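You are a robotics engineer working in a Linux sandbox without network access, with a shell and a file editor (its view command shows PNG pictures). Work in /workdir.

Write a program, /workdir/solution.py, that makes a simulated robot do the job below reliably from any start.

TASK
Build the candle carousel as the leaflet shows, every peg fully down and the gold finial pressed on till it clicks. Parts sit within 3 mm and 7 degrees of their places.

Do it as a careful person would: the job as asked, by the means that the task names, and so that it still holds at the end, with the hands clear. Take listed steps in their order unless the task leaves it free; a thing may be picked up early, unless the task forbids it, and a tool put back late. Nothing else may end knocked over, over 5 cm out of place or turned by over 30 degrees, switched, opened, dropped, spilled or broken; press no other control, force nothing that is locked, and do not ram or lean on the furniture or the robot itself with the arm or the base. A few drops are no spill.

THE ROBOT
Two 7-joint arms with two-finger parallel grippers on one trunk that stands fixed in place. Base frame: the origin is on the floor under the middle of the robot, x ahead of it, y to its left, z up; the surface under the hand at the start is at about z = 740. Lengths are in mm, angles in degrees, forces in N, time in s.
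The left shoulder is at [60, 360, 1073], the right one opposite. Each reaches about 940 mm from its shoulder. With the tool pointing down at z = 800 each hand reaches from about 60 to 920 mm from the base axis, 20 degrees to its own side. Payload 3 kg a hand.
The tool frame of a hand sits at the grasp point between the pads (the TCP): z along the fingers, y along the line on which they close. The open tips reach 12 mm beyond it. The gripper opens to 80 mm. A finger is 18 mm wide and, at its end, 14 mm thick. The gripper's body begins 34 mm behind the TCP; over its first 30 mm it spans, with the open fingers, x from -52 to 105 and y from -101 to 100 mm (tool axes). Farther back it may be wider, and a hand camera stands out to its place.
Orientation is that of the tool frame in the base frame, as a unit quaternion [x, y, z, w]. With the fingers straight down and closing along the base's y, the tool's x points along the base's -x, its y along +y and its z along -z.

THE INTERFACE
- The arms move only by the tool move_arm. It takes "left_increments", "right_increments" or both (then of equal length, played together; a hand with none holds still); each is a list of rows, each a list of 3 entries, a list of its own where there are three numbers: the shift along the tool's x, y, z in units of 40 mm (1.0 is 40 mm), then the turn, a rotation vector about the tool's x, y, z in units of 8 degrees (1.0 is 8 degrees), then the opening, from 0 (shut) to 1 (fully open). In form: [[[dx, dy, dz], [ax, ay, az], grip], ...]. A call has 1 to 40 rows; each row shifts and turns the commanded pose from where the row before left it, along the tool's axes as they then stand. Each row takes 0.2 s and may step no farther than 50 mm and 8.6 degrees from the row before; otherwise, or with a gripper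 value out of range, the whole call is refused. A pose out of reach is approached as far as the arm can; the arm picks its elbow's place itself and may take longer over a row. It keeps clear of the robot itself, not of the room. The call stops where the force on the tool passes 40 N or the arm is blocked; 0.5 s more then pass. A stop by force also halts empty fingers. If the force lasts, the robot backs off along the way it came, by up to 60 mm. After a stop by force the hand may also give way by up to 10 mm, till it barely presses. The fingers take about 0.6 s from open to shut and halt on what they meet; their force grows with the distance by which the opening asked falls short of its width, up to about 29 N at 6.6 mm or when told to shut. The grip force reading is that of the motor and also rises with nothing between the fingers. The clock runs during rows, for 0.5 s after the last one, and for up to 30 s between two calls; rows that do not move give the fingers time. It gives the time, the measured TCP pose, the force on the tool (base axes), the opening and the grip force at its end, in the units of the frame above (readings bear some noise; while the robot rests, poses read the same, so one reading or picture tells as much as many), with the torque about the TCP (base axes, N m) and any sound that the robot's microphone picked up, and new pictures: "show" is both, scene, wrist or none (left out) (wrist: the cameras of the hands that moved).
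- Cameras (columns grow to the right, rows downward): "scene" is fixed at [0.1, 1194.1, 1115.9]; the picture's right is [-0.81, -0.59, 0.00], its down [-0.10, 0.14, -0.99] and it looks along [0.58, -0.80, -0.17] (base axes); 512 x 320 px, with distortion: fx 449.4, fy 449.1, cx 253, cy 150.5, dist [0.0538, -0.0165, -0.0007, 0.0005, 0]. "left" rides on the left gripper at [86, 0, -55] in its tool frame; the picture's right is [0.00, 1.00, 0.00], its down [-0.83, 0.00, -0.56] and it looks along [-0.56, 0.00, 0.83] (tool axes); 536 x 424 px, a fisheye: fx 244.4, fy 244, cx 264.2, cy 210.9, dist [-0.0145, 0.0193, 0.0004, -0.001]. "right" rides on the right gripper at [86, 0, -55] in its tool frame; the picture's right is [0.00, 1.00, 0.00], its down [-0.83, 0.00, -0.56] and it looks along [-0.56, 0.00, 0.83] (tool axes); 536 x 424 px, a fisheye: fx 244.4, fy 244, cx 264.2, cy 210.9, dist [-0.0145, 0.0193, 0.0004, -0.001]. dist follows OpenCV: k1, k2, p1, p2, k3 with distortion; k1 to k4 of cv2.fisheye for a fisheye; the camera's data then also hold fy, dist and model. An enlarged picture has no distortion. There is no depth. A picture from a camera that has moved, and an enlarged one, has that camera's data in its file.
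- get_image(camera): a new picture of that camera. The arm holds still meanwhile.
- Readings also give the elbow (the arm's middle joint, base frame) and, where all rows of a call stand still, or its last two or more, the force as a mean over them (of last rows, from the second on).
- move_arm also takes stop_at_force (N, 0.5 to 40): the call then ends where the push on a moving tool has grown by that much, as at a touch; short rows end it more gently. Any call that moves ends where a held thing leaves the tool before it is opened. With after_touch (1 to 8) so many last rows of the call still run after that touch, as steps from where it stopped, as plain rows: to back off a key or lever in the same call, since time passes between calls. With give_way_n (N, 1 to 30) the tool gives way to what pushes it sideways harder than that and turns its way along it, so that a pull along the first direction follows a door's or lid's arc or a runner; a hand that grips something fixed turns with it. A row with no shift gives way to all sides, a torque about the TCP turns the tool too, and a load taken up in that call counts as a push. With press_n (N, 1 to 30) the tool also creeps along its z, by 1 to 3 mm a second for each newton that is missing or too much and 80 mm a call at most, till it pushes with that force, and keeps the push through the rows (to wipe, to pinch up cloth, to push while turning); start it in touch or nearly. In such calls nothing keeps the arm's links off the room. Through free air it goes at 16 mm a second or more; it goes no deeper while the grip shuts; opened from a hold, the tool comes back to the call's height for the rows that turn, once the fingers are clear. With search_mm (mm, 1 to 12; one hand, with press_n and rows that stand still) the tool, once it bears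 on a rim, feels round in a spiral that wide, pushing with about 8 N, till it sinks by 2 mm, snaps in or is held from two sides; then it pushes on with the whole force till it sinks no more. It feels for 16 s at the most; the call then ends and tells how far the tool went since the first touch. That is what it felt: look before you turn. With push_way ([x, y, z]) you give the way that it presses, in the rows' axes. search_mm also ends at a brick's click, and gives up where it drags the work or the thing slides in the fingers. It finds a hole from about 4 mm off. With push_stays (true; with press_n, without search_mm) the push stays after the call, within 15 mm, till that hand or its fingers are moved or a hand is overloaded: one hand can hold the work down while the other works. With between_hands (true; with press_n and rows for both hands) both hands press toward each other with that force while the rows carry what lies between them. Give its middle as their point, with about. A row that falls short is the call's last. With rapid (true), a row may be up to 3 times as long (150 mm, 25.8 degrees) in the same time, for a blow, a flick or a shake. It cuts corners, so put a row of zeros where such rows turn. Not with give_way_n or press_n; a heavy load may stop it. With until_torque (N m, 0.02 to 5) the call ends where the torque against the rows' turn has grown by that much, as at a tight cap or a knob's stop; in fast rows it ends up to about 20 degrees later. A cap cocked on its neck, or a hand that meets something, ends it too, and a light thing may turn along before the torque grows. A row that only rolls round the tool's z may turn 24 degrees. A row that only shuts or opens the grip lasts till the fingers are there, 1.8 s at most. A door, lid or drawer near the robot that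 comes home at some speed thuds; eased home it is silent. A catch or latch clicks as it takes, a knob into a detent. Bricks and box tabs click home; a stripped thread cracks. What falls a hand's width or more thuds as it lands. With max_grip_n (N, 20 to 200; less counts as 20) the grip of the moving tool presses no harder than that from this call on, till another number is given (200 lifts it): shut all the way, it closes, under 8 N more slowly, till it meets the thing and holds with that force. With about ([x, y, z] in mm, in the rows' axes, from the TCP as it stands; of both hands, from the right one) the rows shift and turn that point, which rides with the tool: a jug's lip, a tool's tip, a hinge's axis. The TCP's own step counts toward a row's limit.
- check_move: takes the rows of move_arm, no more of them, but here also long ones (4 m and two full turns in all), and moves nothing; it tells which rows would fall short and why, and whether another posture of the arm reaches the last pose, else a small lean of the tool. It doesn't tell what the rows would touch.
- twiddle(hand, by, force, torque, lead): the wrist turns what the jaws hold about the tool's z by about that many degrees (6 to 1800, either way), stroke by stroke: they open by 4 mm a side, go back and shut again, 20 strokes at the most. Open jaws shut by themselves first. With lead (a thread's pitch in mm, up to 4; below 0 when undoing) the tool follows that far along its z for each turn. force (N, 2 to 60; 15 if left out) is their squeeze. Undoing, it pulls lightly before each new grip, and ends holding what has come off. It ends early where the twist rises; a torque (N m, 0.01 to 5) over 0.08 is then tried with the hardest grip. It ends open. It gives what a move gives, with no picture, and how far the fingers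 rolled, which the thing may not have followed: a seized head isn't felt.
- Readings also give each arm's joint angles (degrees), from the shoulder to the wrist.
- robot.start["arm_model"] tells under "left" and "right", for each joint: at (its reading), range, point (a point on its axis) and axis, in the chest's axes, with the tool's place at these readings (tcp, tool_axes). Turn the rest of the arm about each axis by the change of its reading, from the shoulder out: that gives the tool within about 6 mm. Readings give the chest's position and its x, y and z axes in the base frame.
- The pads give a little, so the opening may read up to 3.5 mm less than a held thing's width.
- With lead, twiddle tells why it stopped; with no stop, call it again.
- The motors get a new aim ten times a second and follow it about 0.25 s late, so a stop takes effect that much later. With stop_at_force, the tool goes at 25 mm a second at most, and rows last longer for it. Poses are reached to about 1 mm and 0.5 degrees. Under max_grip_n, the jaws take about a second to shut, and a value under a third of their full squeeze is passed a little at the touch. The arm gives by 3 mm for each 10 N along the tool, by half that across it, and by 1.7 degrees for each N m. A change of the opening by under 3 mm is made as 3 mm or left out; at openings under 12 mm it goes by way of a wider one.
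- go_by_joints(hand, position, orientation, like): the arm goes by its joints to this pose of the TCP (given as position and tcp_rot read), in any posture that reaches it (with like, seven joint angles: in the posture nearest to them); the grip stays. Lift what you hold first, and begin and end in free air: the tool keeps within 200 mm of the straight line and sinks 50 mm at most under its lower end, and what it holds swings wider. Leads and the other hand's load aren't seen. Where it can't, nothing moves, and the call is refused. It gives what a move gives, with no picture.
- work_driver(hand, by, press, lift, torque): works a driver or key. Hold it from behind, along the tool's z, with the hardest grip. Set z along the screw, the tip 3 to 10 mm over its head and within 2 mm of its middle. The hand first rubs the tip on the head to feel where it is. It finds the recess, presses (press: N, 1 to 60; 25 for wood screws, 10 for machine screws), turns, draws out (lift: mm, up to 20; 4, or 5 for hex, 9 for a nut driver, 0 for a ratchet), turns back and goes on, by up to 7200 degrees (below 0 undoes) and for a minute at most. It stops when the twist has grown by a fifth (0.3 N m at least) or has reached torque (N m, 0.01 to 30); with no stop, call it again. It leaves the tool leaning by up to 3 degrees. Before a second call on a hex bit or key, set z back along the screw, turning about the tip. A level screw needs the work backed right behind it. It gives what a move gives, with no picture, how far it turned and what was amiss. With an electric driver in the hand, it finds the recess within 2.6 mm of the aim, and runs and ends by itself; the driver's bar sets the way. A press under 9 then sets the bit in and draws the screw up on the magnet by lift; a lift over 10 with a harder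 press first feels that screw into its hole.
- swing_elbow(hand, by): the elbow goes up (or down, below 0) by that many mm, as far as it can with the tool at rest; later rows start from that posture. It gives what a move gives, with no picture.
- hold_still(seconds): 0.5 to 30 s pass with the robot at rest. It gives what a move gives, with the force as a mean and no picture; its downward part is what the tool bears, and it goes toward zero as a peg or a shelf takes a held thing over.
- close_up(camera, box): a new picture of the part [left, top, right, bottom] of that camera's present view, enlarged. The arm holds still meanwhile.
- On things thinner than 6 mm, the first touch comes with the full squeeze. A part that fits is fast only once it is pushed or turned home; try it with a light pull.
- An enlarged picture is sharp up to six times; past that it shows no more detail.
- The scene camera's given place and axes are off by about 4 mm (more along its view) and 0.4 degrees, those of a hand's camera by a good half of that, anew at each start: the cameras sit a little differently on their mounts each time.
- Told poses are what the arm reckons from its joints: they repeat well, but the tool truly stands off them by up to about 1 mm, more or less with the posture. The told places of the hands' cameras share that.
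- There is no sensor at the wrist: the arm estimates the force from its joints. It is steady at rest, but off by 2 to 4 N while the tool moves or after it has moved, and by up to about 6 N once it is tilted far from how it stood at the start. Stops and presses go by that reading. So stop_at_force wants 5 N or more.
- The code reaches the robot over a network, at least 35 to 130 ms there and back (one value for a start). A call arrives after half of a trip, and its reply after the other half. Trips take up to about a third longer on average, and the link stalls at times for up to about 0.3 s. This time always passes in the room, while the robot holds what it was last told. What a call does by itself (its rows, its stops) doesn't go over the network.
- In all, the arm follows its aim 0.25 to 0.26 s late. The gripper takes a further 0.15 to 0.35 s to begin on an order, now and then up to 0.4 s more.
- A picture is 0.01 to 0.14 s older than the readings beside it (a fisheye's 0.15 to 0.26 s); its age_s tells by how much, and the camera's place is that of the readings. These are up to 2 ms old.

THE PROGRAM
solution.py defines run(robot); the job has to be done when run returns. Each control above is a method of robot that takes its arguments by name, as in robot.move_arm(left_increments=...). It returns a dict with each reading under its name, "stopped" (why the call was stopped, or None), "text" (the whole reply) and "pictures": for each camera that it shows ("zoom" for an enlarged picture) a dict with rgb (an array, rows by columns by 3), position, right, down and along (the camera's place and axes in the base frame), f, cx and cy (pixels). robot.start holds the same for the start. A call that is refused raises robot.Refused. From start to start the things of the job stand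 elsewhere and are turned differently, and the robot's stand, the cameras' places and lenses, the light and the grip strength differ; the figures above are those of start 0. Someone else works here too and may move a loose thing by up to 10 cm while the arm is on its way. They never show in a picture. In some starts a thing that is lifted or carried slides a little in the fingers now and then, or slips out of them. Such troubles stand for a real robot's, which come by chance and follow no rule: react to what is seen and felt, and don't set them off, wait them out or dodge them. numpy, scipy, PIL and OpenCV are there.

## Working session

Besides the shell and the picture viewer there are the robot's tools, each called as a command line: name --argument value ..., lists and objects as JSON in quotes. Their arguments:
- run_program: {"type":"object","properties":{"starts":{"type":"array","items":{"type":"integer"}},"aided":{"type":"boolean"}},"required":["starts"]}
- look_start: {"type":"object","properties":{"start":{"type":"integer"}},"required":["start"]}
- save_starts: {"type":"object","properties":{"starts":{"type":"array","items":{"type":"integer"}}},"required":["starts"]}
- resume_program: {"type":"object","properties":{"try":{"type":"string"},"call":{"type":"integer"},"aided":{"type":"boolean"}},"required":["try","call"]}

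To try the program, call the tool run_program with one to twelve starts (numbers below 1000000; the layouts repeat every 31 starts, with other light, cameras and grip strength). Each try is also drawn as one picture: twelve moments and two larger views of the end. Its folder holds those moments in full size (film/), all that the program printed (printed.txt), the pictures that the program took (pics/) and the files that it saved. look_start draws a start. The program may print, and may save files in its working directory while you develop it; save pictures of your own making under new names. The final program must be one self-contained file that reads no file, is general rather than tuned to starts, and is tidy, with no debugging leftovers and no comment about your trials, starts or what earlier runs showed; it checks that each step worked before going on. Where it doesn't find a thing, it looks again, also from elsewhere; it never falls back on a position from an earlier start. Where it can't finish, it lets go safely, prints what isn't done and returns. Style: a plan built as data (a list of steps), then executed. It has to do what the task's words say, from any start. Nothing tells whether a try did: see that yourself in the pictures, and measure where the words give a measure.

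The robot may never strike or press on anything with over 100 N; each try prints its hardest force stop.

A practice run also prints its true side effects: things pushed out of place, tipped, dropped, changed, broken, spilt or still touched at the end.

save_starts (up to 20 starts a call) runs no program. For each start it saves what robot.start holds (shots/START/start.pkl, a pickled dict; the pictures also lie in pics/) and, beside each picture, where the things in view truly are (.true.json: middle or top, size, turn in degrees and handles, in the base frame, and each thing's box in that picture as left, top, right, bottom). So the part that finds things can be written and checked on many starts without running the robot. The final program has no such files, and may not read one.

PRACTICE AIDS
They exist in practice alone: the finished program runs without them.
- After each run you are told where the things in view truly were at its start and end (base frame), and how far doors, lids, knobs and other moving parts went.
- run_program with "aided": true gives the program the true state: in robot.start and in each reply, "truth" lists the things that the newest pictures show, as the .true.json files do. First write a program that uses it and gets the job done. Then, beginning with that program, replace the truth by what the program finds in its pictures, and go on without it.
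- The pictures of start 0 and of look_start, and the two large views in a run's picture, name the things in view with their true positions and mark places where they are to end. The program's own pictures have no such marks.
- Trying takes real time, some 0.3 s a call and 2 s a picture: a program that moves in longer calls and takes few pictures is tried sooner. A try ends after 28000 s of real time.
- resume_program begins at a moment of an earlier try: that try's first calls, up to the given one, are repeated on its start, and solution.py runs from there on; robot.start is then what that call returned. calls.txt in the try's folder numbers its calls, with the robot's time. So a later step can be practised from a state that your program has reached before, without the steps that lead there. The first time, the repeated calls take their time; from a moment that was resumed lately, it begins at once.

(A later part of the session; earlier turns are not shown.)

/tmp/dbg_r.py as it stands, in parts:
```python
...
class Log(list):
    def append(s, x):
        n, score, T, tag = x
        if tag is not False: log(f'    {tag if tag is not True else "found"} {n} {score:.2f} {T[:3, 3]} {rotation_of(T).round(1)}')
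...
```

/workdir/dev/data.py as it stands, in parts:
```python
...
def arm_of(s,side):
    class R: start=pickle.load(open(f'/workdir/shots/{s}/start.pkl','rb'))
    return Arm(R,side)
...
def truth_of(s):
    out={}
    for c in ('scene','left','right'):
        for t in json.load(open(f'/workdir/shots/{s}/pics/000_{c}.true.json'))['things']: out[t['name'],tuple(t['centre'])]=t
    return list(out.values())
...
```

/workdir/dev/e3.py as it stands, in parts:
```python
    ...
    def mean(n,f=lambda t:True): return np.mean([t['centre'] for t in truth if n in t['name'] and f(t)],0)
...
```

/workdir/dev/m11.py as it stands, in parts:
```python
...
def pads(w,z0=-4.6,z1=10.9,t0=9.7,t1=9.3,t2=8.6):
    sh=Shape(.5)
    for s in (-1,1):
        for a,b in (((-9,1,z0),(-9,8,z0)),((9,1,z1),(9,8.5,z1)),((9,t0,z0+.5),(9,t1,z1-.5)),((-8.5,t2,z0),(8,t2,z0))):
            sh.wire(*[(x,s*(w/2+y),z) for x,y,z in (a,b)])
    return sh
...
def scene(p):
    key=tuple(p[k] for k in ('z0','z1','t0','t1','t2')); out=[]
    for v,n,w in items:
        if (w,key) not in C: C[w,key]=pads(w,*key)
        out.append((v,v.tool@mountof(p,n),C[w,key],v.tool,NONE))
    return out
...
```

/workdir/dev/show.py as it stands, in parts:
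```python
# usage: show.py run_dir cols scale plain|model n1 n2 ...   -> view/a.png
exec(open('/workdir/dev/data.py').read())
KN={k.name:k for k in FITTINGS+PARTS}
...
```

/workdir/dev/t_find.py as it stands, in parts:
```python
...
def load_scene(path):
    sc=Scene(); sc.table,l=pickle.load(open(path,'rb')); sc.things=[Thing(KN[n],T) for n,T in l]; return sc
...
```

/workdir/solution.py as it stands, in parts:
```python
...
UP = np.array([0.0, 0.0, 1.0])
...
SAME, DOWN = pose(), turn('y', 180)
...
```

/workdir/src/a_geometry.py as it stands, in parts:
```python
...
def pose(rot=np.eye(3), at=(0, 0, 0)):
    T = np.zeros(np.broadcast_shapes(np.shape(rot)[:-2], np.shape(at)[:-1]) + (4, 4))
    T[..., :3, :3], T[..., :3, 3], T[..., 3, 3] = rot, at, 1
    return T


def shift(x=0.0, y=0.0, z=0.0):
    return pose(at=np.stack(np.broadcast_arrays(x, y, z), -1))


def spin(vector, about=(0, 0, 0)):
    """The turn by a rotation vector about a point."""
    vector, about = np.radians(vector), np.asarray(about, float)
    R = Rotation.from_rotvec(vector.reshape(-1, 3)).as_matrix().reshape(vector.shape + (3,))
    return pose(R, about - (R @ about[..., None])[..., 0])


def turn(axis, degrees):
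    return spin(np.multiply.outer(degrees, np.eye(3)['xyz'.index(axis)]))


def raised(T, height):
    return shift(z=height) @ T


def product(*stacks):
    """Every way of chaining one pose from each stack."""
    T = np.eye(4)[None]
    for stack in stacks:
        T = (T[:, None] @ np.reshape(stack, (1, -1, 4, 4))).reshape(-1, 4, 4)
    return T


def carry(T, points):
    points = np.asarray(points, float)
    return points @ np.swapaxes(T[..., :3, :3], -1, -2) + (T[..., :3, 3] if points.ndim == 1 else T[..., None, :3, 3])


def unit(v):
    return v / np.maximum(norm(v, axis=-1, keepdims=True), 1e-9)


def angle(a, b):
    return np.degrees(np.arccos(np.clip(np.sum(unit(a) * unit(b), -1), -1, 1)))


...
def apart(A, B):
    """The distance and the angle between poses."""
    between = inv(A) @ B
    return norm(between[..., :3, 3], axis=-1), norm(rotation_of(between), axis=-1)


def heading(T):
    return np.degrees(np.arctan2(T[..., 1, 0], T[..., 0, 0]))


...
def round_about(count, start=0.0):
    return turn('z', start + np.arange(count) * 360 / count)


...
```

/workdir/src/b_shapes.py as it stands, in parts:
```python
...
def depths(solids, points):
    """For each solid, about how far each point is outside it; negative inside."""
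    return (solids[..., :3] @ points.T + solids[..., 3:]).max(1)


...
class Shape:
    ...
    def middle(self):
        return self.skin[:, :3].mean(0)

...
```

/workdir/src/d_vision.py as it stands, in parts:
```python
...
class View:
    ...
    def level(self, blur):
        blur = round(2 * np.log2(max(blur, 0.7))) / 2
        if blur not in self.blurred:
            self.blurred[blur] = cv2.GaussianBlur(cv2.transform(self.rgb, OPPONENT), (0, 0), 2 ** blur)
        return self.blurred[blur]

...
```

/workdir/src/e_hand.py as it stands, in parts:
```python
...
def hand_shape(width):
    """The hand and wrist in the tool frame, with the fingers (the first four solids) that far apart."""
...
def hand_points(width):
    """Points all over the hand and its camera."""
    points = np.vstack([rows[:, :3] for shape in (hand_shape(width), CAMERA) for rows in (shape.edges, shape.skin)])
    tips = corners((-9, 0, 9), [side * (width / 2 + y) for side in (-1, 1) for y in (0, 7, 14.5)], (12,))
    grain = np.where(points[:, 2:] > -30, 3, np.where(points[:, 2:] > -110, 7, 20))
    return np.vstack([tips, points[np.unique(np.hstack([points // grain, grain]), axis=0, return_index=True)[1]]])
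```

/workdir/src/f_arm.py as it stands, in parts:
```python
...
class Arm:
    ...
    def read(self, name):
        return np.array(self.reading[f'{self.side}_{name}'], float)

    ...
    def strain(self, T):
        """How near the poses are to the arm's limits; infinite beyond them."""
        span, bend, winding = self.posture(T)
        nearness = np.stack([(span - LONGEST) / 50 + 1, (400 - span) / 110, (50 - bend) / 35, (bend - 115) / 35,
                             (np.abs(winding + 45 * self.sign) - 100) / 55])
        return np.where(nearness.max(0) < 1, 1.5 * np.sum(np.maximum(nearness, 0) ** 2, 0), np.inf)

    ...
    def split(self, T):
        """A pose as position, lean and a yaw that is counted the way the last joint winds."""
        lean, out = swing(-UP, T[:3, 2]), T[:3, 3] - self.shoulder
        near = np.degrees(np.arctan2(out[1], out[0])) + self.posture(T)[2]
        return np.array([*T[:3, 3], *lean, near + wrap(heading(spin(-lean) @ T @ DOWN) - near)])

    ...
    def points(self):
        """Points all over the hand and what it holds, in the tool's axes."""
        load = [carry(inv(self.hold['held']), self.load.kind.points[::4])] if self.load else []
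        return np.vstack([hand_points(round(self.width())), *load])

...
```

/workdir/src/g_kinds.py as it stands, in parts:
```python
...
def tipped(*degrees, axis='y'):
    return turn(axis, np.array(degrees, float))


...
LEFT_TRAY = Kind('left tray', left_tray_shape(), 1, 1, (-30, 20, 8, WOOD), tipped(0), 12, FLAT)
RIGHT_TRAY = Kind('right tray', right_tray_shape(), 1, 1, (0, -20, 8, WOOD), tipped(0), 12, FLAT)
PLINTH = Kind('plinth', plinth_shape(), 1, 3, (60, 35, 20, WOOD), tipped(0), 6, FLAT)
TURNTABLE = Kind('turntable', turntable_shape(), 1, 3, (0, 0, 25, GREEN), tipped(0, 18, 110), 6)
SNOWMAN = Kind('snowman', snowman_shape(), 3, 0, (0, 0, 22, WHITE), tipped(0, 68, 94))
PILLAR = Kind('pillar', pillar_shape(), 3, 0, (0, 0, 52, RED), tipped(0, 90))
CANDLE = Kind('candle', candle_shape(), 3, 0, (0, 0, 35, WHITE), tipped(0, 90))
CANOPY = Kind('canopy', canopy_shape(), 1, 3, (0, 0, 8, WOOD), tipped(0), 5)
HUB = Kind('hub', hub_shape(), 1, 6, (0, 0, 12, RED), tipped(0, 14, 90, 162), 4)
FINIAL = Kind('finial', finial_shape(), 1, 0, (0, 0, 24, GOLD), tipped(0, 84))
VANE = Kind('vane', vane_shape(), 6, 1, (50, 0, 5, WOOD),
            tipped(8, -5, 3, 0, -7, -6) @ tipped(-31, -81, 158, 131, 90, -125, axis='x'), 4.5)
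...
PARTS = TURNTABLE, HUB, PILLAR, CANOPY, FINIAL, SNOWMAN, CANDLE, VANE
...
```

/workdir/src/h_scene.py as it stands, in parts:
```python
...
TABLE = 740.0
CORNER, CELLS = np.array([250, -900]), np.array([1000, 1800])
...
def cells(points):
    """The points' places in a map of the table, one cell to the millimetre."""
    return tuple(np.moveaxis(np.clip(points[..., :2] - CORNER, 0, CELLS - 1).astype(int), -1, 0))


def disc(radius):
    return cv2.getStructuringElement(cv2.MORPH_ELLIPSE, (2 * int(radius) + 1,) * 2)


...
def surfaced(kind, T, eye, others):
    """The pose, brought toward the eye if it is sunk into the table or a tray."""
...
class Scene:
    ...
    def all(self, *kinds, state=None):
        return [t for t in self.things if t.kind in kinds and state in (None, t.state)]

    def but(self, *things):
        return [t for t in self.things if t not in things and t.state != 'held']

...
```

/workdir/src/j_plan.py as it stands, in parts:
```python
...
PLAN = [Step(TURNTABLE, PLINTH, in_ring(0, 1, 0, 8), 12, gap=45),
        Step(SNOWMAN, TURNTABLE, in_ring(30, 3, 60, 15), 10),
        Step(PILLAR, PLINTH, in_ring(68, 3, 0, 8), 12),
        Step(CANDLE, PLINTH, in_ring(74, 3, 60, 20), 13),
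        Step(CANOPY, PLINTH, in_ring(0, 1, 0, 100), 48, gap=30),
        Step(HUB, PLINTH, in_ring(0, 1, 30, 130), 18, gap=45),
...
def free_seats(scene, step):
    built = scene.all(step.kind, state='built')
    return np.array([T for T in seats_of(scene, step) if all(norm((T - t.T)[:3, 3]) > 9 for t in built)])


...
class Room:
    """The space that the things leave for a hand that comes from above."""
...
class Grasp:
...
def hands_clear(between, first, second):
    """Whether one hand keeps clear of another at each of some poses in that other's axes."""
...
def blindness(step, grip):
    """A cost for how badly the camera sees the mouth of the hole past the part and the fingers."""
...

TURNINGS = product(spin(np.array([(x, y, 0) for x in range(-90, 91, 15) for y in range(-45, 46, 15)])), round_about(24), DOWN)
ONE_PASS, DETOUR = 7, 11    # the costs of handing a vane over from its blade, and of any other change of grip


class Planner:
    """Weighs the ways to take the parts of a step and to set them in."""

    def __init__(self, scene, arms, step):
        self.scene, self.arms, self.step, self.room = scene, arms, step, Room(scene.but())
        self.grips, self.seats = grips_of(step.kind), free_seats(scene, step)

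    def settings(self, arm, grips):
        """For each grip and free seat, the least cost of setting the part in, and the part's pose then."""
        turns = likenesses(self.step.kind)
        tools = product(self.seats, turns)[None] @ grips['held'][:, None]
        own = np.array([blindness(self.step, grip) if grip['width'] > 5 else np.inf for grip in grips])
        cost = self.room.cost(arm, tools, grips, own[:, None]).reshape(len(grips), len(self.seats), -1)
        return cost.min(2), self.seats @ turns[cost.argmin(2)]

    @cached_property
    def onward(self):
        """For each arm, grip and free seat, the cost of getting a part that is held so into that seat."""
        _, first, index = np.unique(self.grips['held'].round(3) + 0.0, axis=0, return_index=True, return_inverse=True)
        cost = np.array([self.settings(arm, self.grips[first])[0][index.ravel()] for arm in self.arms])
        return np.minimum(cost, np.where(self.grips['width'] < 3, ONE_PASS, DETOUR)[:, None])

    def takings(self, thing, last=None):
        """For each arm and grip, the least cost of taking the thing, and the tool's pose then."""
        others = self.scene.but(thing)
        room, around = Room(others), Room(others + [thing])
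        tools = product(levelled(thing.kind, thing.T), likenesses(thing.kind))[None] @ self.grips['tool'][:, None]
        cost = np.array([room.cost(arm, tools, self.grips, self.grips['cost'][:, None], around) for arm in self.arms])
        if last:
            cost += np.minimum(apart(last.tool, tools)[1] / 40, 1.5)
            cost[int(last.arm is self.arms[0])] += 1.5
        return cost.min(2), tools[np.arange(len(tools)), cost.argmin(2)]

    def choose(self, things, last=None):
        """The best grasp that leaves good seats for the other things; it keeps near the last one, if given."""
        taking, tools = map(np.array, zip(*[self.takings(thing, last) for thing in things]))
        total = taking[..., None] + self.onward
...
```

View /workdir/view/a.png

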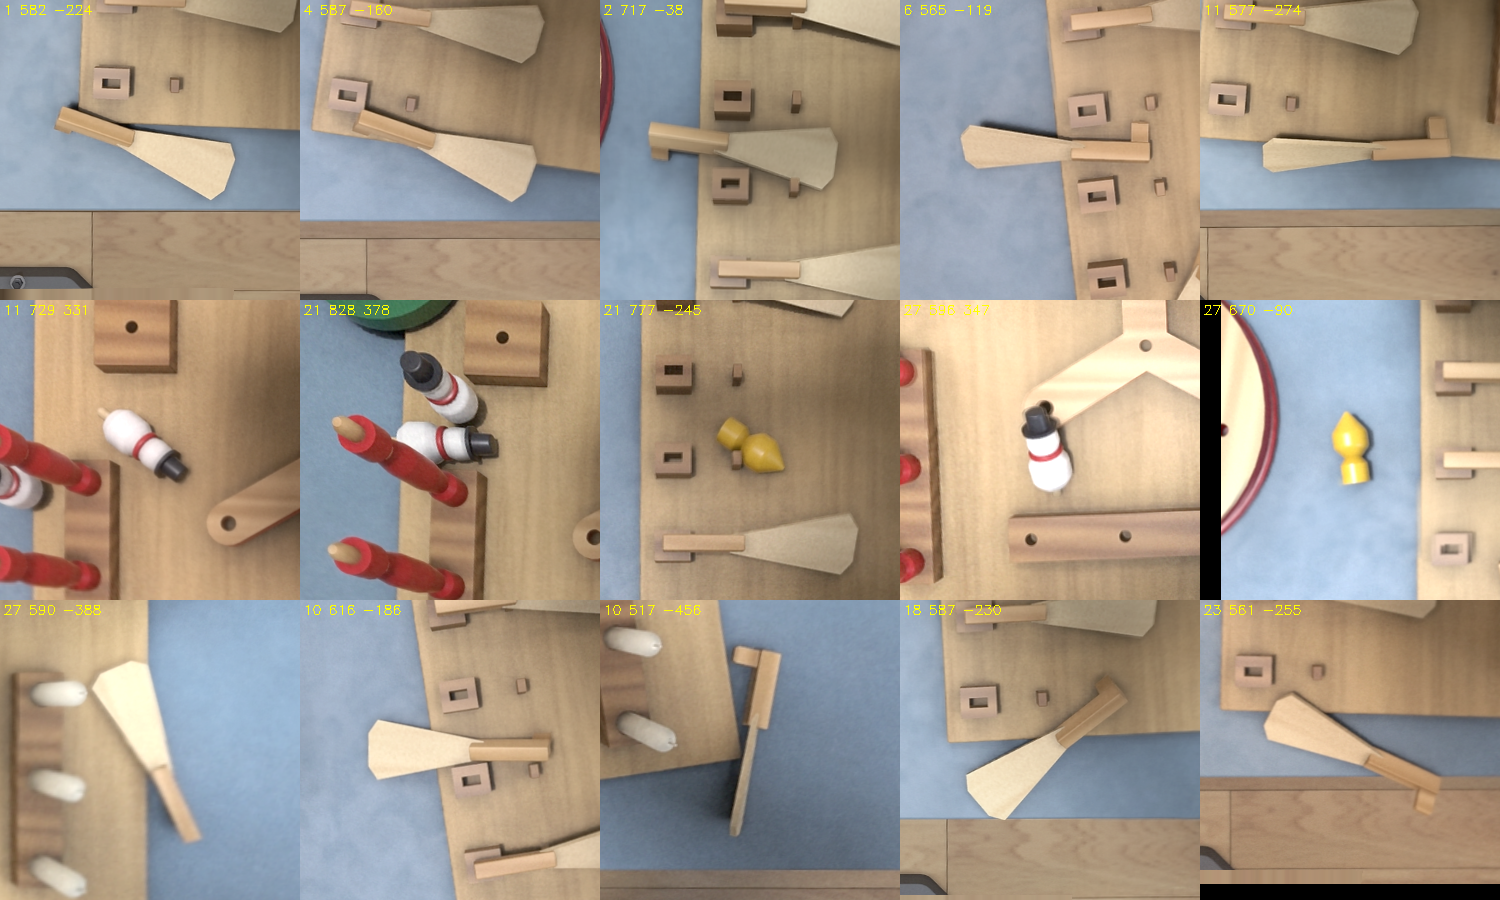

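```bash
cd /workdir
head -c 1500 dev/lay.txt; echo; grep -o 'van[^|]*' dev/lay.txt | head -5; python3 - <<'E'
exec(open('/workdir/dev/data.py').read())
for s in range(31):
    tr=truth_of(s)
    print(s,' '.join(f"{t['name'].split()[-1][:4]}{t['centre']}t{t['tilt']}y{t['yaw']}".replace(' ','') for t in tr if t.get('tilt',0)>5 and 'leaf' not in t['name']), 'P',[t['centre'][:2] for t in tr if t['name'].endswith('plinth')])
E
```

```text
== start 0 [528.2, 239.8, 1013.3] [525.9, -153.1, 1023.4] [1.0000e-01 1.1941e+03 1.1159e+03]
   canopy [142, 127, 8] (767,348,760 y-90 t0)
   hub [55, 55, 33] (878,-264,764 y133 t0)
   pillar [17, 17, 104] (630,490,801 y-90 t0) (685,490,801 y-90 t0) (740,490,801 y-90 t0)
   plinth [190, 190, 33] (740,99,756 y-93 t0)
   snowman [23, 23, 60] (610,325,778 y141 t0) (587,283,770 y3 t0) (886,341,778 y-94 t0)
   turntable [89, 89, 140] (892,527,818 y158 t0)
   vane [110, 33, 28] (609,-180,763 y-82 t3) (658,-173,763 y-82 t3) (708,-166,763 y-82 t3) (742,-350,751 y-23 t23) (807,-152,763 y-82 t3) (857,-145,763 y-82 t3)
== start 1 [490.6, 223.5, 1007.7] [365.2, -648.7, 1011.6] [-239.4 1946.1 1723.6]
   canopy [142, 127, 8] (772,217,760 y-92 t0)
   hub [55, 55, 33] (824,-396,764 y34 t0)
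   pillar [17, 17, 104] (640,364,801 y-92 t0) (695,362,801 y-92 t0) (750,360,801 y-92 t0)
   plinth [190, 190, 33] (683,-17,756 y162 t0)
   snowman [23, 23, 60] (885,437,770 y137 t0) (583,293,753 y-87 t101) (700,471,751 y170 t94)
   turntable [89, 89, 140] (839,332,819 y-92 t0)
   vane [110, 33, 28] (580,-220,746 y-110 t33) (668,-252,763 y-92 t3) (718,-254,763 y-92 t3) (768,-256,763 y-92 t3) (818,-258,763 y-92 t3) (868,-259,763 y-92 t3)
== start 2 [518.3, 295.0, 986.4] [535.5, -178.6, 1085.0] [ 580.5 1067.1 1083.3]
   canopy [142, 127, 8] (767,398,760 y-90 t0)
   hub [55, 55, 33] (859,-253,764 y-114 t0)
   pillar [17, 17, 104] (630,540,801 y-90 t0) (685,540,801 y-90 t0) (740,540,801 y-90 t0)
   plinth [190
vane [110, 33, 28] (609,-180,763 y-82 t3) (658,-173,763 y-82 t3) (708,-166,763 y-82 t3) (742,-350,751 y-23 t23) (807,-152,763 y-82 t3) (857,-145,763 y-82 t3)
vane [110, 33, 28] (580,-220,746 y-110 t33) (668,-252,763 y-92 t3) (718,-254,763 y-92 t3) (768,-256,763 y-92 t3) (818,-258,763 y-92 t3) (868,-259,763 y-92 t3)
vane [110, 33, 28] (594,-74,763 y-91 t3) (644,-75,763 y-91 t3) (644,-249,758 y-22 t80) (717,-33,750 y-97 t25) (794,-77,763 y-91 t3) (844,-78,763 y-91 t3)
vane [110, 33, 28] (620,-99,763 y-90 t3) (670,-99,763 y-90 t3) (720,-99,763 y-90 t3) (770,-99,763 y-90 t3) (820,-99,763 y-90 t3) (870,-99,763 y-90 t3)
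vane [110, 33, 28] (586,-156,754 y-110 t27) (661,-156,763 y-98 t4) (711,-163,763 y-98 t3) (760,-171,763 y-98 t3) (810,-178,763 y-98 t3) (859,-185,763 y-98 t3)
0 vane[742.0,-350.0,751.0]t23y-23.0 P [[740.0, 99.0]]
1 snow[583.0,293.0,753.0]t101y-87.0 snow[700.0,471.0,751.0]t94y170.0 vane[580.0,-220.0,746.0]t33y-110.0 P [[683.0, -17.0]]
2 turn[920.0,492.0,807.0]t18y-88.0 snow[704.0,402.0,762.0]t76y-100.0 vane[644.0,-249.0,758.0]t80y-22.0 vane[717.0,-33.0,750.0]t25y-97.0 P [[761.0, 140.0]]
3  P [[764.0, 139.0]]
4 snow[884.0,154.0,751.0]t94y0.0 snow[693.0,282.0,759.0]t94y90.0 vane[586.0,-156.0,754.0]t27y-110.0 P [[724.0, 52.0]]
5 vane[497.0,-183.0,754.0]t29y-79.0 vane[801.0,-295.0,748.0]t16y89.0 P [[641.0, 118.0]]
6 vane[521.0,-402.0,750.0]t31y-110.0 vane[482.0,-205.0,749.0]t36y164.0 vane[568.0,-124.0,753.0]t72y88.0 P [[690.0, 68.0]]
7 vane[656.0,-500.0,754.0]t80y-165.0 P [[686.0, -77.0]]
8 turn[806.0,558.0,807.0]t18y-63.0 P [[662.0, 110.0]]
9 vane[497.0,-217.0,756.0]t29y-76.0 vane[657.0,-191.0,754.0]t29y-86.0 vane[726.0,-371.0,750.0]t31y-53.0 P [[599.0, 68.0]]
10 turn[757.0,457.0,807.0]t18y-178.0 vane[522.0,-453.0,750.0]t80y166.0 vane[618.0,-190.0,750.0]t31y90.0 P [[632.0, 19.0]]
11 snow[730.0,334.0,759.0]t94y-38.0 vane[582.0,-277.0,754.0]t80y92.0 vane[607.0,-448.0,749.0]t11y-19.0 P [[778.0, -1.0]]
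12 vane[517.0,-346.0,750.0]t80y138.0 P [[662.0, 81.0]]
13 hub[800.0,-501.0,763.0]t14y-42.0 vane[679.0,-504.0,750.0]t31y-143.0 vane[897.0,-344.0,750.0]t31y56.0 P [[730.0, -70.0]]
14 hub[806.0,-317.0,763.0]t14y114.0 vane[492.0,-136.0,750.0]t24y-83.0 vane[687.0,-336.0,750.0]t32y-96.0 P [[660.0, 92.0]]
15 snow[853.0,288.0,751.0]t94y-81.0 vane[473.0,-173.0,749.0]t12y-92.0 P [[683.0, 49.0]]
16  P [[606.0, 160.0]]
17 snow[608.0,105.0,751.0]t94y-109.0 vane[794.0,-439.0,752.0]t17y-15.0 P [[669.0, -27.0]]
18 turn[873.0,443.0,807.0]t18y94.0 snow[559.0,302.0,751.0]t94y-73.0 vane[588.0,-228.0,750.0]t31y130.0 vane[861.0,-442.0,750.0]t80y-178.0 P [[689.0, 0.0]]
19 snow[647.0,411.0,764.0]t69y0.0 P [[781.0, 73.0]]
20 snow[515.0,641.0,751.0]t94y-4.0 hub[782.0,-303.0,762.0]t14y125.0 vane[492.0,-116.0,750.0]t25y-49.0 P [[649.0, 136.0]]
21 snow[826.0,381.0,759.0]t94y-178.0 vane[636.0,-291.0,753.0]t75y-126.0 vane[681.0,-441.0,750.0]t31y-147.0 vane[771.0,-452.0,750.0]t31y-86.0 P [[782.0, -10.0]]
22 vane[602.0,-168.0,750.0]t25y-30.0 vane[645.0,-333.0,752.0]t17y-13.0 P [[729.0, 84.0]]
23 hub[884.0,-393.0,763.0]t15y12.0 vane[555.0,-255.0,751.0]t125y65.0 vane[683.0,-445.0,750.0]t31y-38.0 P [[729.0, -34.0]]
24 vane[792.0,-296.0,750.0]t31y-55.0 P [[744.0, 139.0]]
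25  P [[652.0, 85.0]]
26 hub[852.0,-388.0,763.0]t15y63.0 vane[704.0,-371.0,758.0]t80y-17.0 P [[633.0, 26.0]]
27 snow[593.0,347.0,765.0]t59y-92.0 vane[532.0,-132.0,750.0]t31y-85.0 vane[588.0,-393.0,750.0]t28y23.0 vane[606.0,-235.0,758.0]t80y-77.0 P [[690.0, 51.0]]
28  P [[749.0, 18.0]]
29 snow[566.0,496.0,751.0]t94y-89.0 snow[564.0,383.0,751.0]t94y78.0 hub[867.0,-303.0,762.0]t12y75.0 P [[725.0, 158.0]]
30  P [[657.0, -4.0]]
```

```bash
cd /workdir; cat > src/i_grips.py <<'E'


# ---------------------------------------------------------------- ways to hold the parts

# The tool's pose in the part's axes as the fingers begin to close, and once the part has come to rest in them.
GRIP = np.dtype([('tool', float, (4, 4)), ('held', float, (4, 4)), ('width', int), ('opening', int), ('cost', float),
                 ('firm', bool)])
FLIPS = round_about(2)
ANY, STEEP = np.arange(-90, 91, 15), np.arange(-45, 46, 15)


def across_axis(height, width, fold=0, cost=0.0, pitches=ANY, backs=(0, 3, 6), frame=SAME):
    """Grips across a turned part's axis; pitched ones are also drawn back from it, for a part that lies."""
    frames = turn('z', np.arange(0, 360 / fold if fold else 1, 15)) @ shift(z=height) @ frame
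    return [(tool, tool, width, width + 10, cost + (back / 7) ** 2, True)
            for pitch in pitches for back in (backs if abs(pitch) >= 30 else backs[:1])
            for tool in frames @ shift(back * np.sign(pitch)) @ turn('y', pitch) @ DOWN @ shift(z=-2)]


def across_bar(frames, width, cost=0.0, rolls=(0,), backs=(0, 3, 6), pitches=STEEP, skews=(0,), firm=True):
    """Grips that close along a frame's y and come from its z; rolled or skewed ones turn the bar square as they close."""
    grips = []
    for pitch, back, roll, skew in combinations(pitches, backs, rolls, skews):
        tails = shift(z=back) @ turn('y', pitch) @ DOWN @ shift(z=-2) @ FLIPS
        opening = width + (10 if firm else 7) + (7 if width < 3 else 0) + min(abs(roll), 20) // 4 + abs(skew) // 3
        price = cost + (back / 7) ** 2 + min(abs(roll) / 13, 1.6) ** 2 + (skew / 18) ** 2
        grips += [(tool, held, width, opening, price, firm)
                  for tool, held in zip(product(frames, turn('x', roll), turn('z', skew), tails), product(frames, tails))]
    return grips


def by_tenon():
    """Grips on the two ends of a vane's tenon, with the inner finger just clear of the bar."""
    grips = []
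    for pitch in ANY:
        c, s = np.cos(np.radians(pitch)), abs(np.sin(np.radians(pitch)))
        tcp = shift(np.sign(pitch) * max(0, 12 * s - 9 * c - 2.5), 0, 1.5 + 12 * c + 9 * s)
        tools = turn('x', 180) @ turn('z', 90) @ tcp @ turn('y', pitch) @ DOWN @ FLIPS
        grips += [(tool, tool, 10, 20, 1.5, False) for tool in tools]
    return grips


def pinches(heights, width, cost=0.0):
    """Rough grips on a round part that lies: shallow, skewed or off the middle of the pads."""
    return across_bar(shift(z=heights) @ turn('y', 90), width, cost, backs=(3, 6.5), skews=(0, -15, 15, -30, 30), firm=False)


def families(kind):
    """The grips on a kind of part that are tried first."""
    if kind is VANE:
        blade = shift(86, 0, 4.7) @ tipped(-60, 120, axis='x') @ shift(z=9)
        sides = shift(20, 0, 5) @ tipped(90, -90, 180, axis='x')
        return (across_bar(shift([13, 18, 23], 0, 5), 9, 0, (0, -9, 9, -18, 18))
                + across_bar(sides, 10, 0.5, (0, -9, 9, -18, 18), (3, 6), (-30, -15, 0, 15, 30))
                + across_bar(blade, 2, 0, (0, -10, 10, -20, 20), (0, 3), (-30, 0, 30), firm=False) + by_tenon())
    return {PLINTH: across_bar(turn('z', 60) @ shift(74, 0, 31) @ round_about(24)[:12], 21, backs=(0,)),
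            TURNTABLE: across_axis(122, 6, 3, 0.3, STEEP, (0,)) + across_axis(70, 12, 3, 0, ANY, (0,)),
            SNOWMAN: across_axis(42, 19) + across_axis(22, 23, cost=0.5),
            PILLAR: across_axis(85, 17) + across_axis(52, 17, cost=0.2),
            CANDLE: across_axis(43, 13) + across_axis(50, 13, cost=0.4) + across_axis(30, 13, cost=0.3),
            CANOPY: across_bar(shift(44, 0, 6), 25, backs=(0, 3)),
            HUB: across_axis(15, 56, 6, backs=(0,)) + across_axis(9, 56, 6, 1, STEEP, (0,), DOWN),
            FINIAL: across_axis(25, 20)}[kind]


def rough_families(kind):
    """The grips that only serve to get a part out of an awkward place."""
    if kind is VANE:
        bar = product(shift([1, 9, 17, 25, 33], 0, 5), tipped(0, 90, -90, 180, axis='x'))
        options = {'backs': (5, 8.5), 'pitches': (-40, -20, 0, 20, 40), 'firm': False}
        return (across_bar(bar, 10, 0, (0, -15, 15, -30, 30, 45), skews=(0, -20, 20), **options)
                + across_bar(shift(z=-1) @ tipped(90, -90, axis='x'), 22, 0, (0, -15, 15), **options))
    ends = across_bar(shift(z=30) @ turn('x', 90), 60, 2, backs=(3, 6), firm=False)
    return {SNOWMAN: pinches([15, 21], 23) + pinches([38, 44], 19, 0.3) + pinches([56], 12, 1) + ends,
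            FINIAL: pinches([20, 25, 30], 20) + pinches([2], 15, 1),
            PILLAR: pinches([18, 52, 86], 17), CANDLE: pinches([12, 28, 44], 13)}.get(kind, [])


@cache
def grips_of(kind, rough=False):
    """The grips on a kind of part in which only the pads touch it."""
    grips = np.array(rough_families(kind) if rough else families(kind), GRIP)
    held, first, index = unique_holds(grips)
    clear = []
    for T, width in zip(held, grips['width'][first].tolist()):
        gaps = depths(np.concatenate([hand_shape(width).solids, CAMERA.solids]), carry(inv(T), kind.points[::3])).min(1)
        clear.append(gaps[:4].min() > -0.7 and gaps[4:].min() > 4)
    return grips[np.array(clear, bool)[index]]


def unique_holds(grips):
    """The different ways in which the grips end up, the first grip of each, and which one each grip has."""
    held, first, index = np.unique(grips['held'].round(3) + 0.0, axis=0, return_index=True, return_inverse=True)
    return held, first, index.ravel()


def likenesses(kind):
    """The turns after which a part looks the same."""
    return round_about(kind.fold or 24)


def levelled(kind, T):
    """The same pose; a round part's is turned about its axis so that its y is level."""
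    return T if kind.fold else T @ turn('z', np.degrees(np.arctan2(T[2, 1], T[2, 0])))
E
python3 - <<'E'
exec(open('/workdir/dev/lib.py').read())
for k in PARTS+(PLINTH,):
    t=time.time(); a=grips_of(k); t1=time.time(); b=grips_of(k,True) if k in (VANE,SNOWMAN,FINIAL,PILLAR,CANDLE) else []
    print(k.name,len(a),len(families(k)),len(b),len(rough_families(k)),round(t1-t,1),round(time.time()-t1,1))
print(len(hand_points(20)),(hand_points(20)[:,2]>-33).sum())
E
```

```text
turntable 104 160 0 0 0.2 0.1
hub 80 80 0 0 0.1 0.1
pillar 55 66 380 420 0.0 0.1
canopy 26 28 0 0 0.0 0.1
finial 33 33 560 560 0.0 0.1
snowman 57 66 588 728 0.1 0.2
candle 99 99 420 420 0.0 0.1
vane 901 1076 4158 7320 0.1 0.2
plinth 59 168 0 0 0.3 0.1
1832 450
```

```bash
cd /workdir; python3 - <<'E'
p='src/j_plan.py'; s=open(p).read()
i=s.index('TURNINGS = ')
s=s[:i]+'''TURNINGS = product(spin(np.array([(x, y, 0) for x in range(-90, 91, 15) for y in range(-45, 46, 15)])), round_about(24), DOWN)
HANDING, DETOUR, NEVER = 6, 9, 30    # the costs of handing a vane over, of any other change of grip, and of no way


class Planner:
    """Weighs the ways to take the parts of a step and to set them in."""

    def __init__(self, scene, arms, step):
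        self.scene, self.arms, self.step, self.room = scene, arms, step, Room(scene.but())
        self.grips, self.seats, self.turns = grips_of(step.kind), free_seats(scene, step), likenesses(step.kind)

    def least(self, room, arm, poses, grips, name, cost, around=None):
        """For each grip and pose of the part, the least cost of the hand there, and the part's likeness for it."""
        tools = product(poses, self.turns)[None] @ grips[name][:, None]
        cost = room.cost(arm, tools, grips, cost[:, None], around).reshape(len(grips), len(poses), -1)
        return cost.min(2), poses @ self.turns[cost.argmin(2)]

    def settings(self, arm, grips):
        """For each grip and free seat, the least cost of setting the part in, and the part's pose then."""
        own = np.array([blindness(self.step, grip) if grip['firm'] else np.inf for grip in grips])
        return self.least(self.room, arm, self.seats, grips, 'held', own)

    @cached_property
    def direct(self):
        """For each arm, grip and free seat, the cost of setting the part in at once."""
        _, first, index = unique_holds(self.grips)
        return np.array([self.settings(arm, self.grips[first])[0][index] for arm in self.arms])

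    @cached_property
    def onward(self):
        """The same, if the grip may be changed on the way."""
        best = np.minimum(self.direct.min(1, keepdims=True), 10)
        handed = np.where(self.grips['firm'], np.inf, HANDING)[:, None] + best[::-1]
        return np.minimum(np.minimum(self.direct, handed), DETOUR + best.min(0))

    def takings(self, thing, grips, last):
        """For each arm and grip, the least cost of taking the thing, and the tool's pose then."""
        others, T = self.scene.but(thing), levelled(thing.kind, thing.T)[None]
        room, around = Room(others), Room(others + [thing])
        cost, poses = zip(*[self.least(room, arm, T, grips, 'tool', grips['cost'], around) for arm in self.arms])
        cost, tools = np.array(cost)[..., 0], np.array(poses)[:, :, 0] @ grips['tool']
        if last:
            cost += np.minimum(apart(last.tool, tools)[1] / 40, 1.5)
            cost[int(last.arm is self.arms[0])] += 1.5
        return cost, tools

    def choose(self, things, last=None):
        """The best grasp that leaves good seats for the other things; it keeps near the last one, if given."""
        detour = self.onward.max((0, 1))
        for grips, onward in ((self.grips, self.onward), (None, detour)):
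            grips = grips_of(self.step.kind, True) if grips is None else grips
            if not len(grips):
                break
            taking, tools = map(np.array, zip(*[self.takings(thing, grips, last) for thing in things]))
            total = taking[..., None] + onward + (2 * (apart(self.seats, last.seat)[0] > 9) if last else 0)
            best = np.minimum(total.min((1, 2)), NEVER + self.onward.min((0, 1)))
            t, s = min(zip(*linear_sum_assignment(best ** 2)), key=lambda pair: best[pair])
            a, g = np.unravel_index(total[t, ..., s].argmin(), taking[t].shape)
            if np.isfinite(total[t, a, g, s]):
                return Grasp(things[t], self.arms[a], grips[g], tools[t, a, g], self.seats[s])
        return None

    def seat_for(self, arm, wanted):
        """The pose in which to set in the part that is held, in the wanted seat if that can be done."""
        (cost,), (poses,) = self.settings(arm, arm.hold[None])
        if cost.min() > DETOUR + 4:
            return None
        return poses[np.argmin(cost + 4 * (apart(poses, wanted)[0] > 9))]

    def handover(self, giver):
        """The giver's pose and the other hand's grip for passing a part on, if that brings it nearer to its seat."""
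        a = int(giver is self.arms[0])
        square = np.isclose(self.grips['tool'], self.grips['held']).all((1, 2)) & self.grips['firm']
        onward = (self.direct if giver.hold['firm'] else self.onward)[a].min(1)
        cost = np.where(square, onward + self.grips['cost'], np.inf)
        own = np.vstack([hand_points(int(giver.hold[name])) for name in ('width', 'opening')])
        plinth = self.scene.all(PLINTH)[0].T[:3, 3]
        meetings = shift(plinth[0], plinth[1] - np.copysign(170, plinth[1] - giver.load.T[1, 3]), 1030) @ TURNINGS
        best = np.inf, None
        for g in np.argsort(cost)[:np.isfinite(cost).sum()]:
            if cost[g] + 1 > best[0]:
                break
            taken = self.grips[[g] * len(self.turns)]
            taken['tool'] = taken['held'] = self.turns @ taken['tool']
            between = inv(giver.hold['held']) @ taken['tool']
            for k in np.flatnonzero(hands_clear(between, own, hand_points(int(self.grips[g]['opening'])))):
                tools = meetings @ between[k]
                facing = unit(tools[:, :3, 2] - meetings[:, :3, 2])[:, 1] * giver.sign
                total = cost[g] + 4 * (1 - facing) + np.where((facing > 0.6) & (tools[:, 2, 2] < 0.1), 0, np.inf)
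                for arm, poses in ((giver, meetings), (self.arms[a], tools)):
                    total += np.maximum(arm.strain(poses), arm.strain(poses @ shift(z=-100))) + (1 + poses[:, 2, 2]) ** 2
                if total.min() < best[0]:
                    best = total.min(), (meetings[total.argmin()], taken[k])
        return best[1]

    def spots(self, arm, count=3):
        """Flat places within easy reach, well away from anything tall."""
        heights, radius = self.room.maps[0], self.step.kind.radius
        level = (cv2.morphologyEx(heights, cv2.MORPH_GRADIENT, np.ones((3, 3))) < 1) & (heights < TABLE + 10)
        flat = cv2.distanceTransform(np.uint8(level) & cv2.erode(self.scene.table, disc(30)), cv2.DIST_L2, 5)
        free = cv2.distanceTransform(np.uint8(heights < TABLE + 35), cv2.DIST_L2, 5)
        places = np.mgrid[0:CELLS[0]:10, 0:CELLS[1]:10].reshape(2, -1).T + CORNER
        at = cells(places)
        merit = (np.minimum(flat[at], radius + 30) + 0.3 * np.minimum(free[at], 150)
                 - 0.2 * np.maximum(norm(places - arm.shoulder[:2], axis=1) - 600, 0) - 1000 * (flat[at] < 0.8 * radius))
        spots = []
        while len(spots) < count and merit.max() > -500:
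            spots.append([*places[merit.argmax()], heights[at][merit.argmax()]])
            merit[norm(places - spots[-1][:2], axis=1) < 90] = -1000
        return np.reshape(spots, (-1, 3))

    def laying(self, arm):
        """The pose in which to let go of the part that is held, and the cost of going on with it from there."""
        kind = self.step.kind
        rests = kind.rests[-1:] if kind.fold == 0 else kind.rests
        middles, lows = carry(rests, kind.shape.middle), carry(rests, kind.points)[..., 2].min(1)
        poses = product(pose(at=self.spots(arm)), round_about(8), shift(-middles[:, 0], -middles[:, 1], -lows) @ rests)
        drops = np.array([1, 5, 10])
        (now,), (turned,) = self.least(self.room, arm, product(shift(z=drops), poses), arm.hold[None], 'held', np.zeros(1))
        now = now.reshape(len(drops), -1) + drops[:, None] / 4
        can = np.flatnonzero(np.isfinite(now.min(0)))
        if not len(can):
            return None, np.inf
        later = np.full(len(can), float(NEVER))
        for hand, onward in zip(self.arms, self.onward.min(2)):
            useful = onward < self.onward.max((0, 1)).min() - 0.01
            if useful.any():
                cost = self.grips['cost'][useful] + onward[useful]
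                later = np.minimum(later, self.least(self.room, hand, poses[can], self.grips[useful], 'tool', cost)[0].min(0))
        k = np.argmin(later + now.min(0)[can])
        return turned.reshape(len(drops), -1, 4, 4)[now[:, can[k]].argmin(), can[k]], later[k]
'''
open(p,'w').write(s)
E
cat > dev/t_plan.py <<'E'
exec(open('dev/t_find.py').read().split("if __name__")[0])
def place_plinth(sc,arms):
    pl=sc.all(PLINTH)[0]
    if 'plinth_move' in globals(): pl.T=plinth_move(sc,arms)@pl.T; return
    p=pl.T[:2,3]; mid=np.mean([t.T[1,3] for t in sc.all(LEFT_TRAY,RIGHT_TRAY)]); y=np.clip(0,mid-50,mid+50); pl.T[:2,3]=min(p[0],60+np.sqrt(720**2-(360+abs(y))**2)),y
def simulate(sc,arms,s,stop=None):
    place_plinth(sc,arms); pl=sc.all(PLINTH)[0]
    line=f'{s} {pl.T[:2,3].round()} h{heading(pl.T)%120:.0f}:'; t0=time.time()
    for step in PLAN:
        line+=f' | {step.kind.name[:4]}'; n=0
        while things:=sc.all(step.kind,state='loose'):
            if stop and stop(step,things): return step,things
            P=Planner(sc,arms,step); G=P.choose(things); seat=None; n+=1
            if G and n<step.kind.count+6:
                t=G.thing; arm=G.arm; arm.load,arm.hold,t.state=t,G.grip.copy(),'held'
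                line+=f' {arm.side[0]}{angle(G.tool[:3,2],-UP):.0f}'+(f'w{G.grip["width"]}' if step.kind in (VANE,SNOWMAN) else '')+(f'r{apart(G.grip["tool"],G.grip["held"])[1]:.0f}' if apart(G.grip["tool"],G.grip["held"])[1]>1 else '')+('^' if step.kind is VANE and t.T[2,2]<.99 else '')+('' if G.grip['firm'] else '~')
                P=Planner(sc,arms,step); T=None
                for _ in range(3):
                    seat=P.seat_for(arm,G.seat)
                    if seat is not None:
                        line+=f'/{angle((seat@arm.hold["held"])[:3,2],-UP):.0f}'+('B' if blindness(step,arm.hold)>1 else ''); break
                    T,later=P.laying(arm)
                    way=P.handover(arm) if later>HANDING+1 else None
                    if way is None: break
                    arm.load=None; arm=arms[arm is arms[0]]; arm.load,arm.hold=t,way[1]; line+=f'>H{way[1]["width"]}'
                arm.load=None
                if seat is None:
                    if T is not None:
                        line+=f'>L{T[:2,3].round()}({later:.0f})'; t.T,t.state=surfaced(t.kind,raised(T,-12),T[:3,3]+1000*UP,sc.but()),'loose'; continue
                    line+='>STUCK'; seat=P.seats[0]
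            else:
                t=things[0]; seat=P.seats[0]; line+=f' NONE{t.middle.round()}t{angle(t.T[:3,2],UP):.0f}'
            t.T=seat; t.state='built'
    print(line,f'{time.time()-t0:.0f}s',flush=True)
if __name__=='__main__':
  for s in map(int,sys.argv[1:]):
    simulate(load_scene(f'/tmp/scene{s}.pkl'),[arm_of(s,k) for k in ('left','right')],s)
E
cat > dev/par.sh <<'E'
#!/bin/bash
# usage: par.sh script starts...   (two processes)
cd /workdir; export OMP_NUM_THREADS=1; f=$1; shift; a=(); b=(); i=0
for s in "$@"; do if ((i++%2)); then b+=($s); else a+=($s); fi; done
timeout 560 python3 $f "${a[@]}" > /tmp/p1.txt 2>&1 & timeout 560 python3 $f "${b[@]}" > /tmp/p2.txt 2>&1; wait; cat /tmp/p1.txt /tmp/p2.txt
E
chmod +x dev/par.sh; dev/par.sh dev/t_plan.py 0 1 2 4 6 10 11 18 21 23 27 29
```

```text
0 [660.  39.] h117: | turn l31/30B | snow l31w19/30 r29w19/30 l45w19/45 | pill l0/0 l15/15 l0/0 | cand r15/15 r0/0 l30/30 | cano l0/0 | hub r15/15 | fini r4/90 | vane l3w9/0 r3w9/0 r20w9r9/15 r10w9r9^/15 l3w9/0 r20w9r9/15 14s
2 [608. 107.] h31: | turn l29/45B | snow l29w19/30 l30w19/30 l3w23>L[717. 227.](9) l19w19/75B | pill l15/15 l1/0 l0/0 | cand r15/15 r0/0 l15/15 | cano l1/0 | hub r15/15 | fini r38/45 | vane l18w9/15 r18w9/15 l25w9r18/15 l8w9r18^/0 r25w9r18/15 r30w2r20^~>L[ 747. -297.](6) r8w2^~>L[ 785. -310.](6) r8w2^~>L[ 785. -310.](6) r8w2^~>L[ 785. -310.](6) r8w2^~>L[ 785. -310.](6) r8w2^~>L[ 785. -310.](6) NONE[ 750. -350.  753.]t125 18s
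6 [683.   0.] h7: | turn l15/15B | snow l45w19/45 r30w19/30 l30w19/30 | pill l15/15 l0/0 l15/15 | cand r15/15 l14/15 r0/0 | cano l0/0 | hub r15/15 | fini r38/45 | vane r18w9/15 l10w9r9/0 r21w9r9/15 r21w9r9^/0 l16w9r18^>L[703. 312.](4) l15w9r18^/15 NONE[ 565. -119.  753.]t73 15s
11 [684.   0.] h11: | turn l30/30B | snow l30w19/30 l30w19/30 NONE[729. 331. 758.]t93 | pill l0/0 l15/15 l15/15 | cand r16/15 r1/0 r15/15 | cano l0/0 | hub r15/15 | fini r7/90 | vane r19w9/15 r7w9r9^/0 r4w9/0 r19w9/15 r21w9r9/15 r4w10r9^>L[ 737. -384.](8) r10w10r9^>L[ 737. -384.](8) r10w10r9^>L[ 737. -384.](8) r10w10r9^>L[ 737. -384.](8) r10w10r9^>L[ 737. -384.](8) r10w10r9^>L[ 737. -384.](8) NONE[ 790. -380.  758.]t81 18s
21 [684.   0.] h39: | turn l30/30B | snow l45w19/45 l1w19>STUCK NONE[828. 378. 759.]t92 | pill l14/15 l1/0 l1/0 | cand r0/0 r0/0 r0/0 | cano l1/0 | hub r30/30B | fini r6r15~>L[ 674. -516.](2) r39/45 | vane r3w9/0 r19w9r18^/0 r20w9r9/15 r31w9r18^/15 r3w10r15^~>L[ 734. -260.](8) r5w10r9^>L[ 734. -260.](8) r5w10r9^>L[ 734. -260.](8) r5w10r9^>L[ 734. -260.](8) r5w10r9^>L[ 734. -260.](8) r5w10r9^>L[ 734. -260.](8) r5w10r9^>L[ 734. -260.](8) NONE[ 921. -253.  764.]t3 NONE[ 700. -300.  758.]t81 21s
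27 [684.   0.] h21: | turn l15/15B | snow r45w19/45 l30w19/30 NONE[596. 347. 766.]t60 | pill l15/15 l0/0 l15/15 | cand r15/15 l15/15 r0/0 | cano l0/0 | hub r15/15 | fini NONE[670. -90. 752.]t81 | vane r19w9/15 r21w9r9/15 r19w9/15 l13w9r18^/0 r39w2r20^~>L[ 707. -237.](7) r8w2^~>L[ 745. -250.](7) r8w2^~>L[ 745. -250.](7) r8w2^~>L[ 745. -250.](7) r8w2^~>L[ 745. -250.](7) r8w2^~>L[ 745. -250.](7) r8w2^~>L[ 745. -250.](7) NONE[ 590. -388.  752.]t28 NONE[ 710. -290.  761.]t125 21s
1 [683.   0.] h11: | turn l15/15B | snow l48w19/45 l31w19/30 r24w19/75B | pill l0/0 l15/15 l15/15 | cand r16/15 r0/0 r1/0 | cano l0/0 | hub r15/15 | fini r21/60B | vane r19w9/15 r19w9/15 r4w9/0 r4w9/0 r20w9r9/15 l8w10r36^~>L[611. 516.](4) l15w9r18^/0 14s
4 [677.  11.] h8: | turn l30/30B | snow l31w19/30 l0w23>L[662. 160.](4) l49w19/45 l30w60~>H19/60B | pill l0/0 l15/15 l15/15 | cand r15/15 r0/0 l14/15 | cano l0/0 | hub r15/15 | fini r17/45 | vane r19w9/15 r19w9/15 r21w9r9/15 r20w9r9/15 r38w9r18/30B r30w10r30^~>STUCK 16s
10 [631.   0.] h108: | turn l5/15B | snow r31w19/30 l30w19/30 l44w19/45 | pill l15/15 l15/15 l1/0 | cand r15/15 r1/0 r15/15 | cano l1/0 | hub r0/0 | fini r8/90 | vane l3w9/0 r18w9/15 r18w9/15 l3w9/0 r21w10r45^~>L[ 708. -247.](4) r15w9r18^/0 NONE[ 517. -456.  750.]t80 15s
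18 [684.   0.] h97: | turn l13/30B | snow r28w19/30 l30w19/30 l48w19/45 | pill l0/0 l15/15 l15/15 | cand r16/15 r1/0 r1/0 | cano l0/0 | hub r15/15 | fini r35/45 | vane r19w9/15 r19w9/15 r4w9/0 r4w9/0 NONE[ 587. -230.  760.]t38 r8w10r30^~>L[ 859. -356.](8) r15w9r18^/0B 14s
23 [684.   0.] h110: | turn l15/15B | snow l45w19/45 r43w19/45 r29w19/30 | pill l0/0 l15/15 l15/15 | cand r15/15 r0/0 r15/15 | cano l0/0 | hub r17/30 | fini r20/60B | vane r18w9/15 r18w9/15 r3w9/0 r20w9r9/15 r16w9r18^/0 r19w10r15^~>L[ 644. -563.](9) r5w10r9^>L[ 644. -563.](9) r5w10r9^>L[ 644. -563.](9) r5w10r9^>L[ 644. -563.](9) r5w10r9^>L[ 644. -563.](9) r5w10r9^>L[ 644. -563.](9) NONE[ 640. -510.  750.]t81 18s
29 [614. 100.] h13: | turn l15/15B | snow l29w19/30 l47w19/45 l48w19/45 | pill l15/15 l0/0 l15/15 | cand r15/15 r0/0 l15/15 | cano l1/0 | hub r10/15 | fini r8/75B | vane l18w9/15 l3w9/0 r18w9/15 r20w9r9/15 r18w9/15 r25w9r18/15 14s
```

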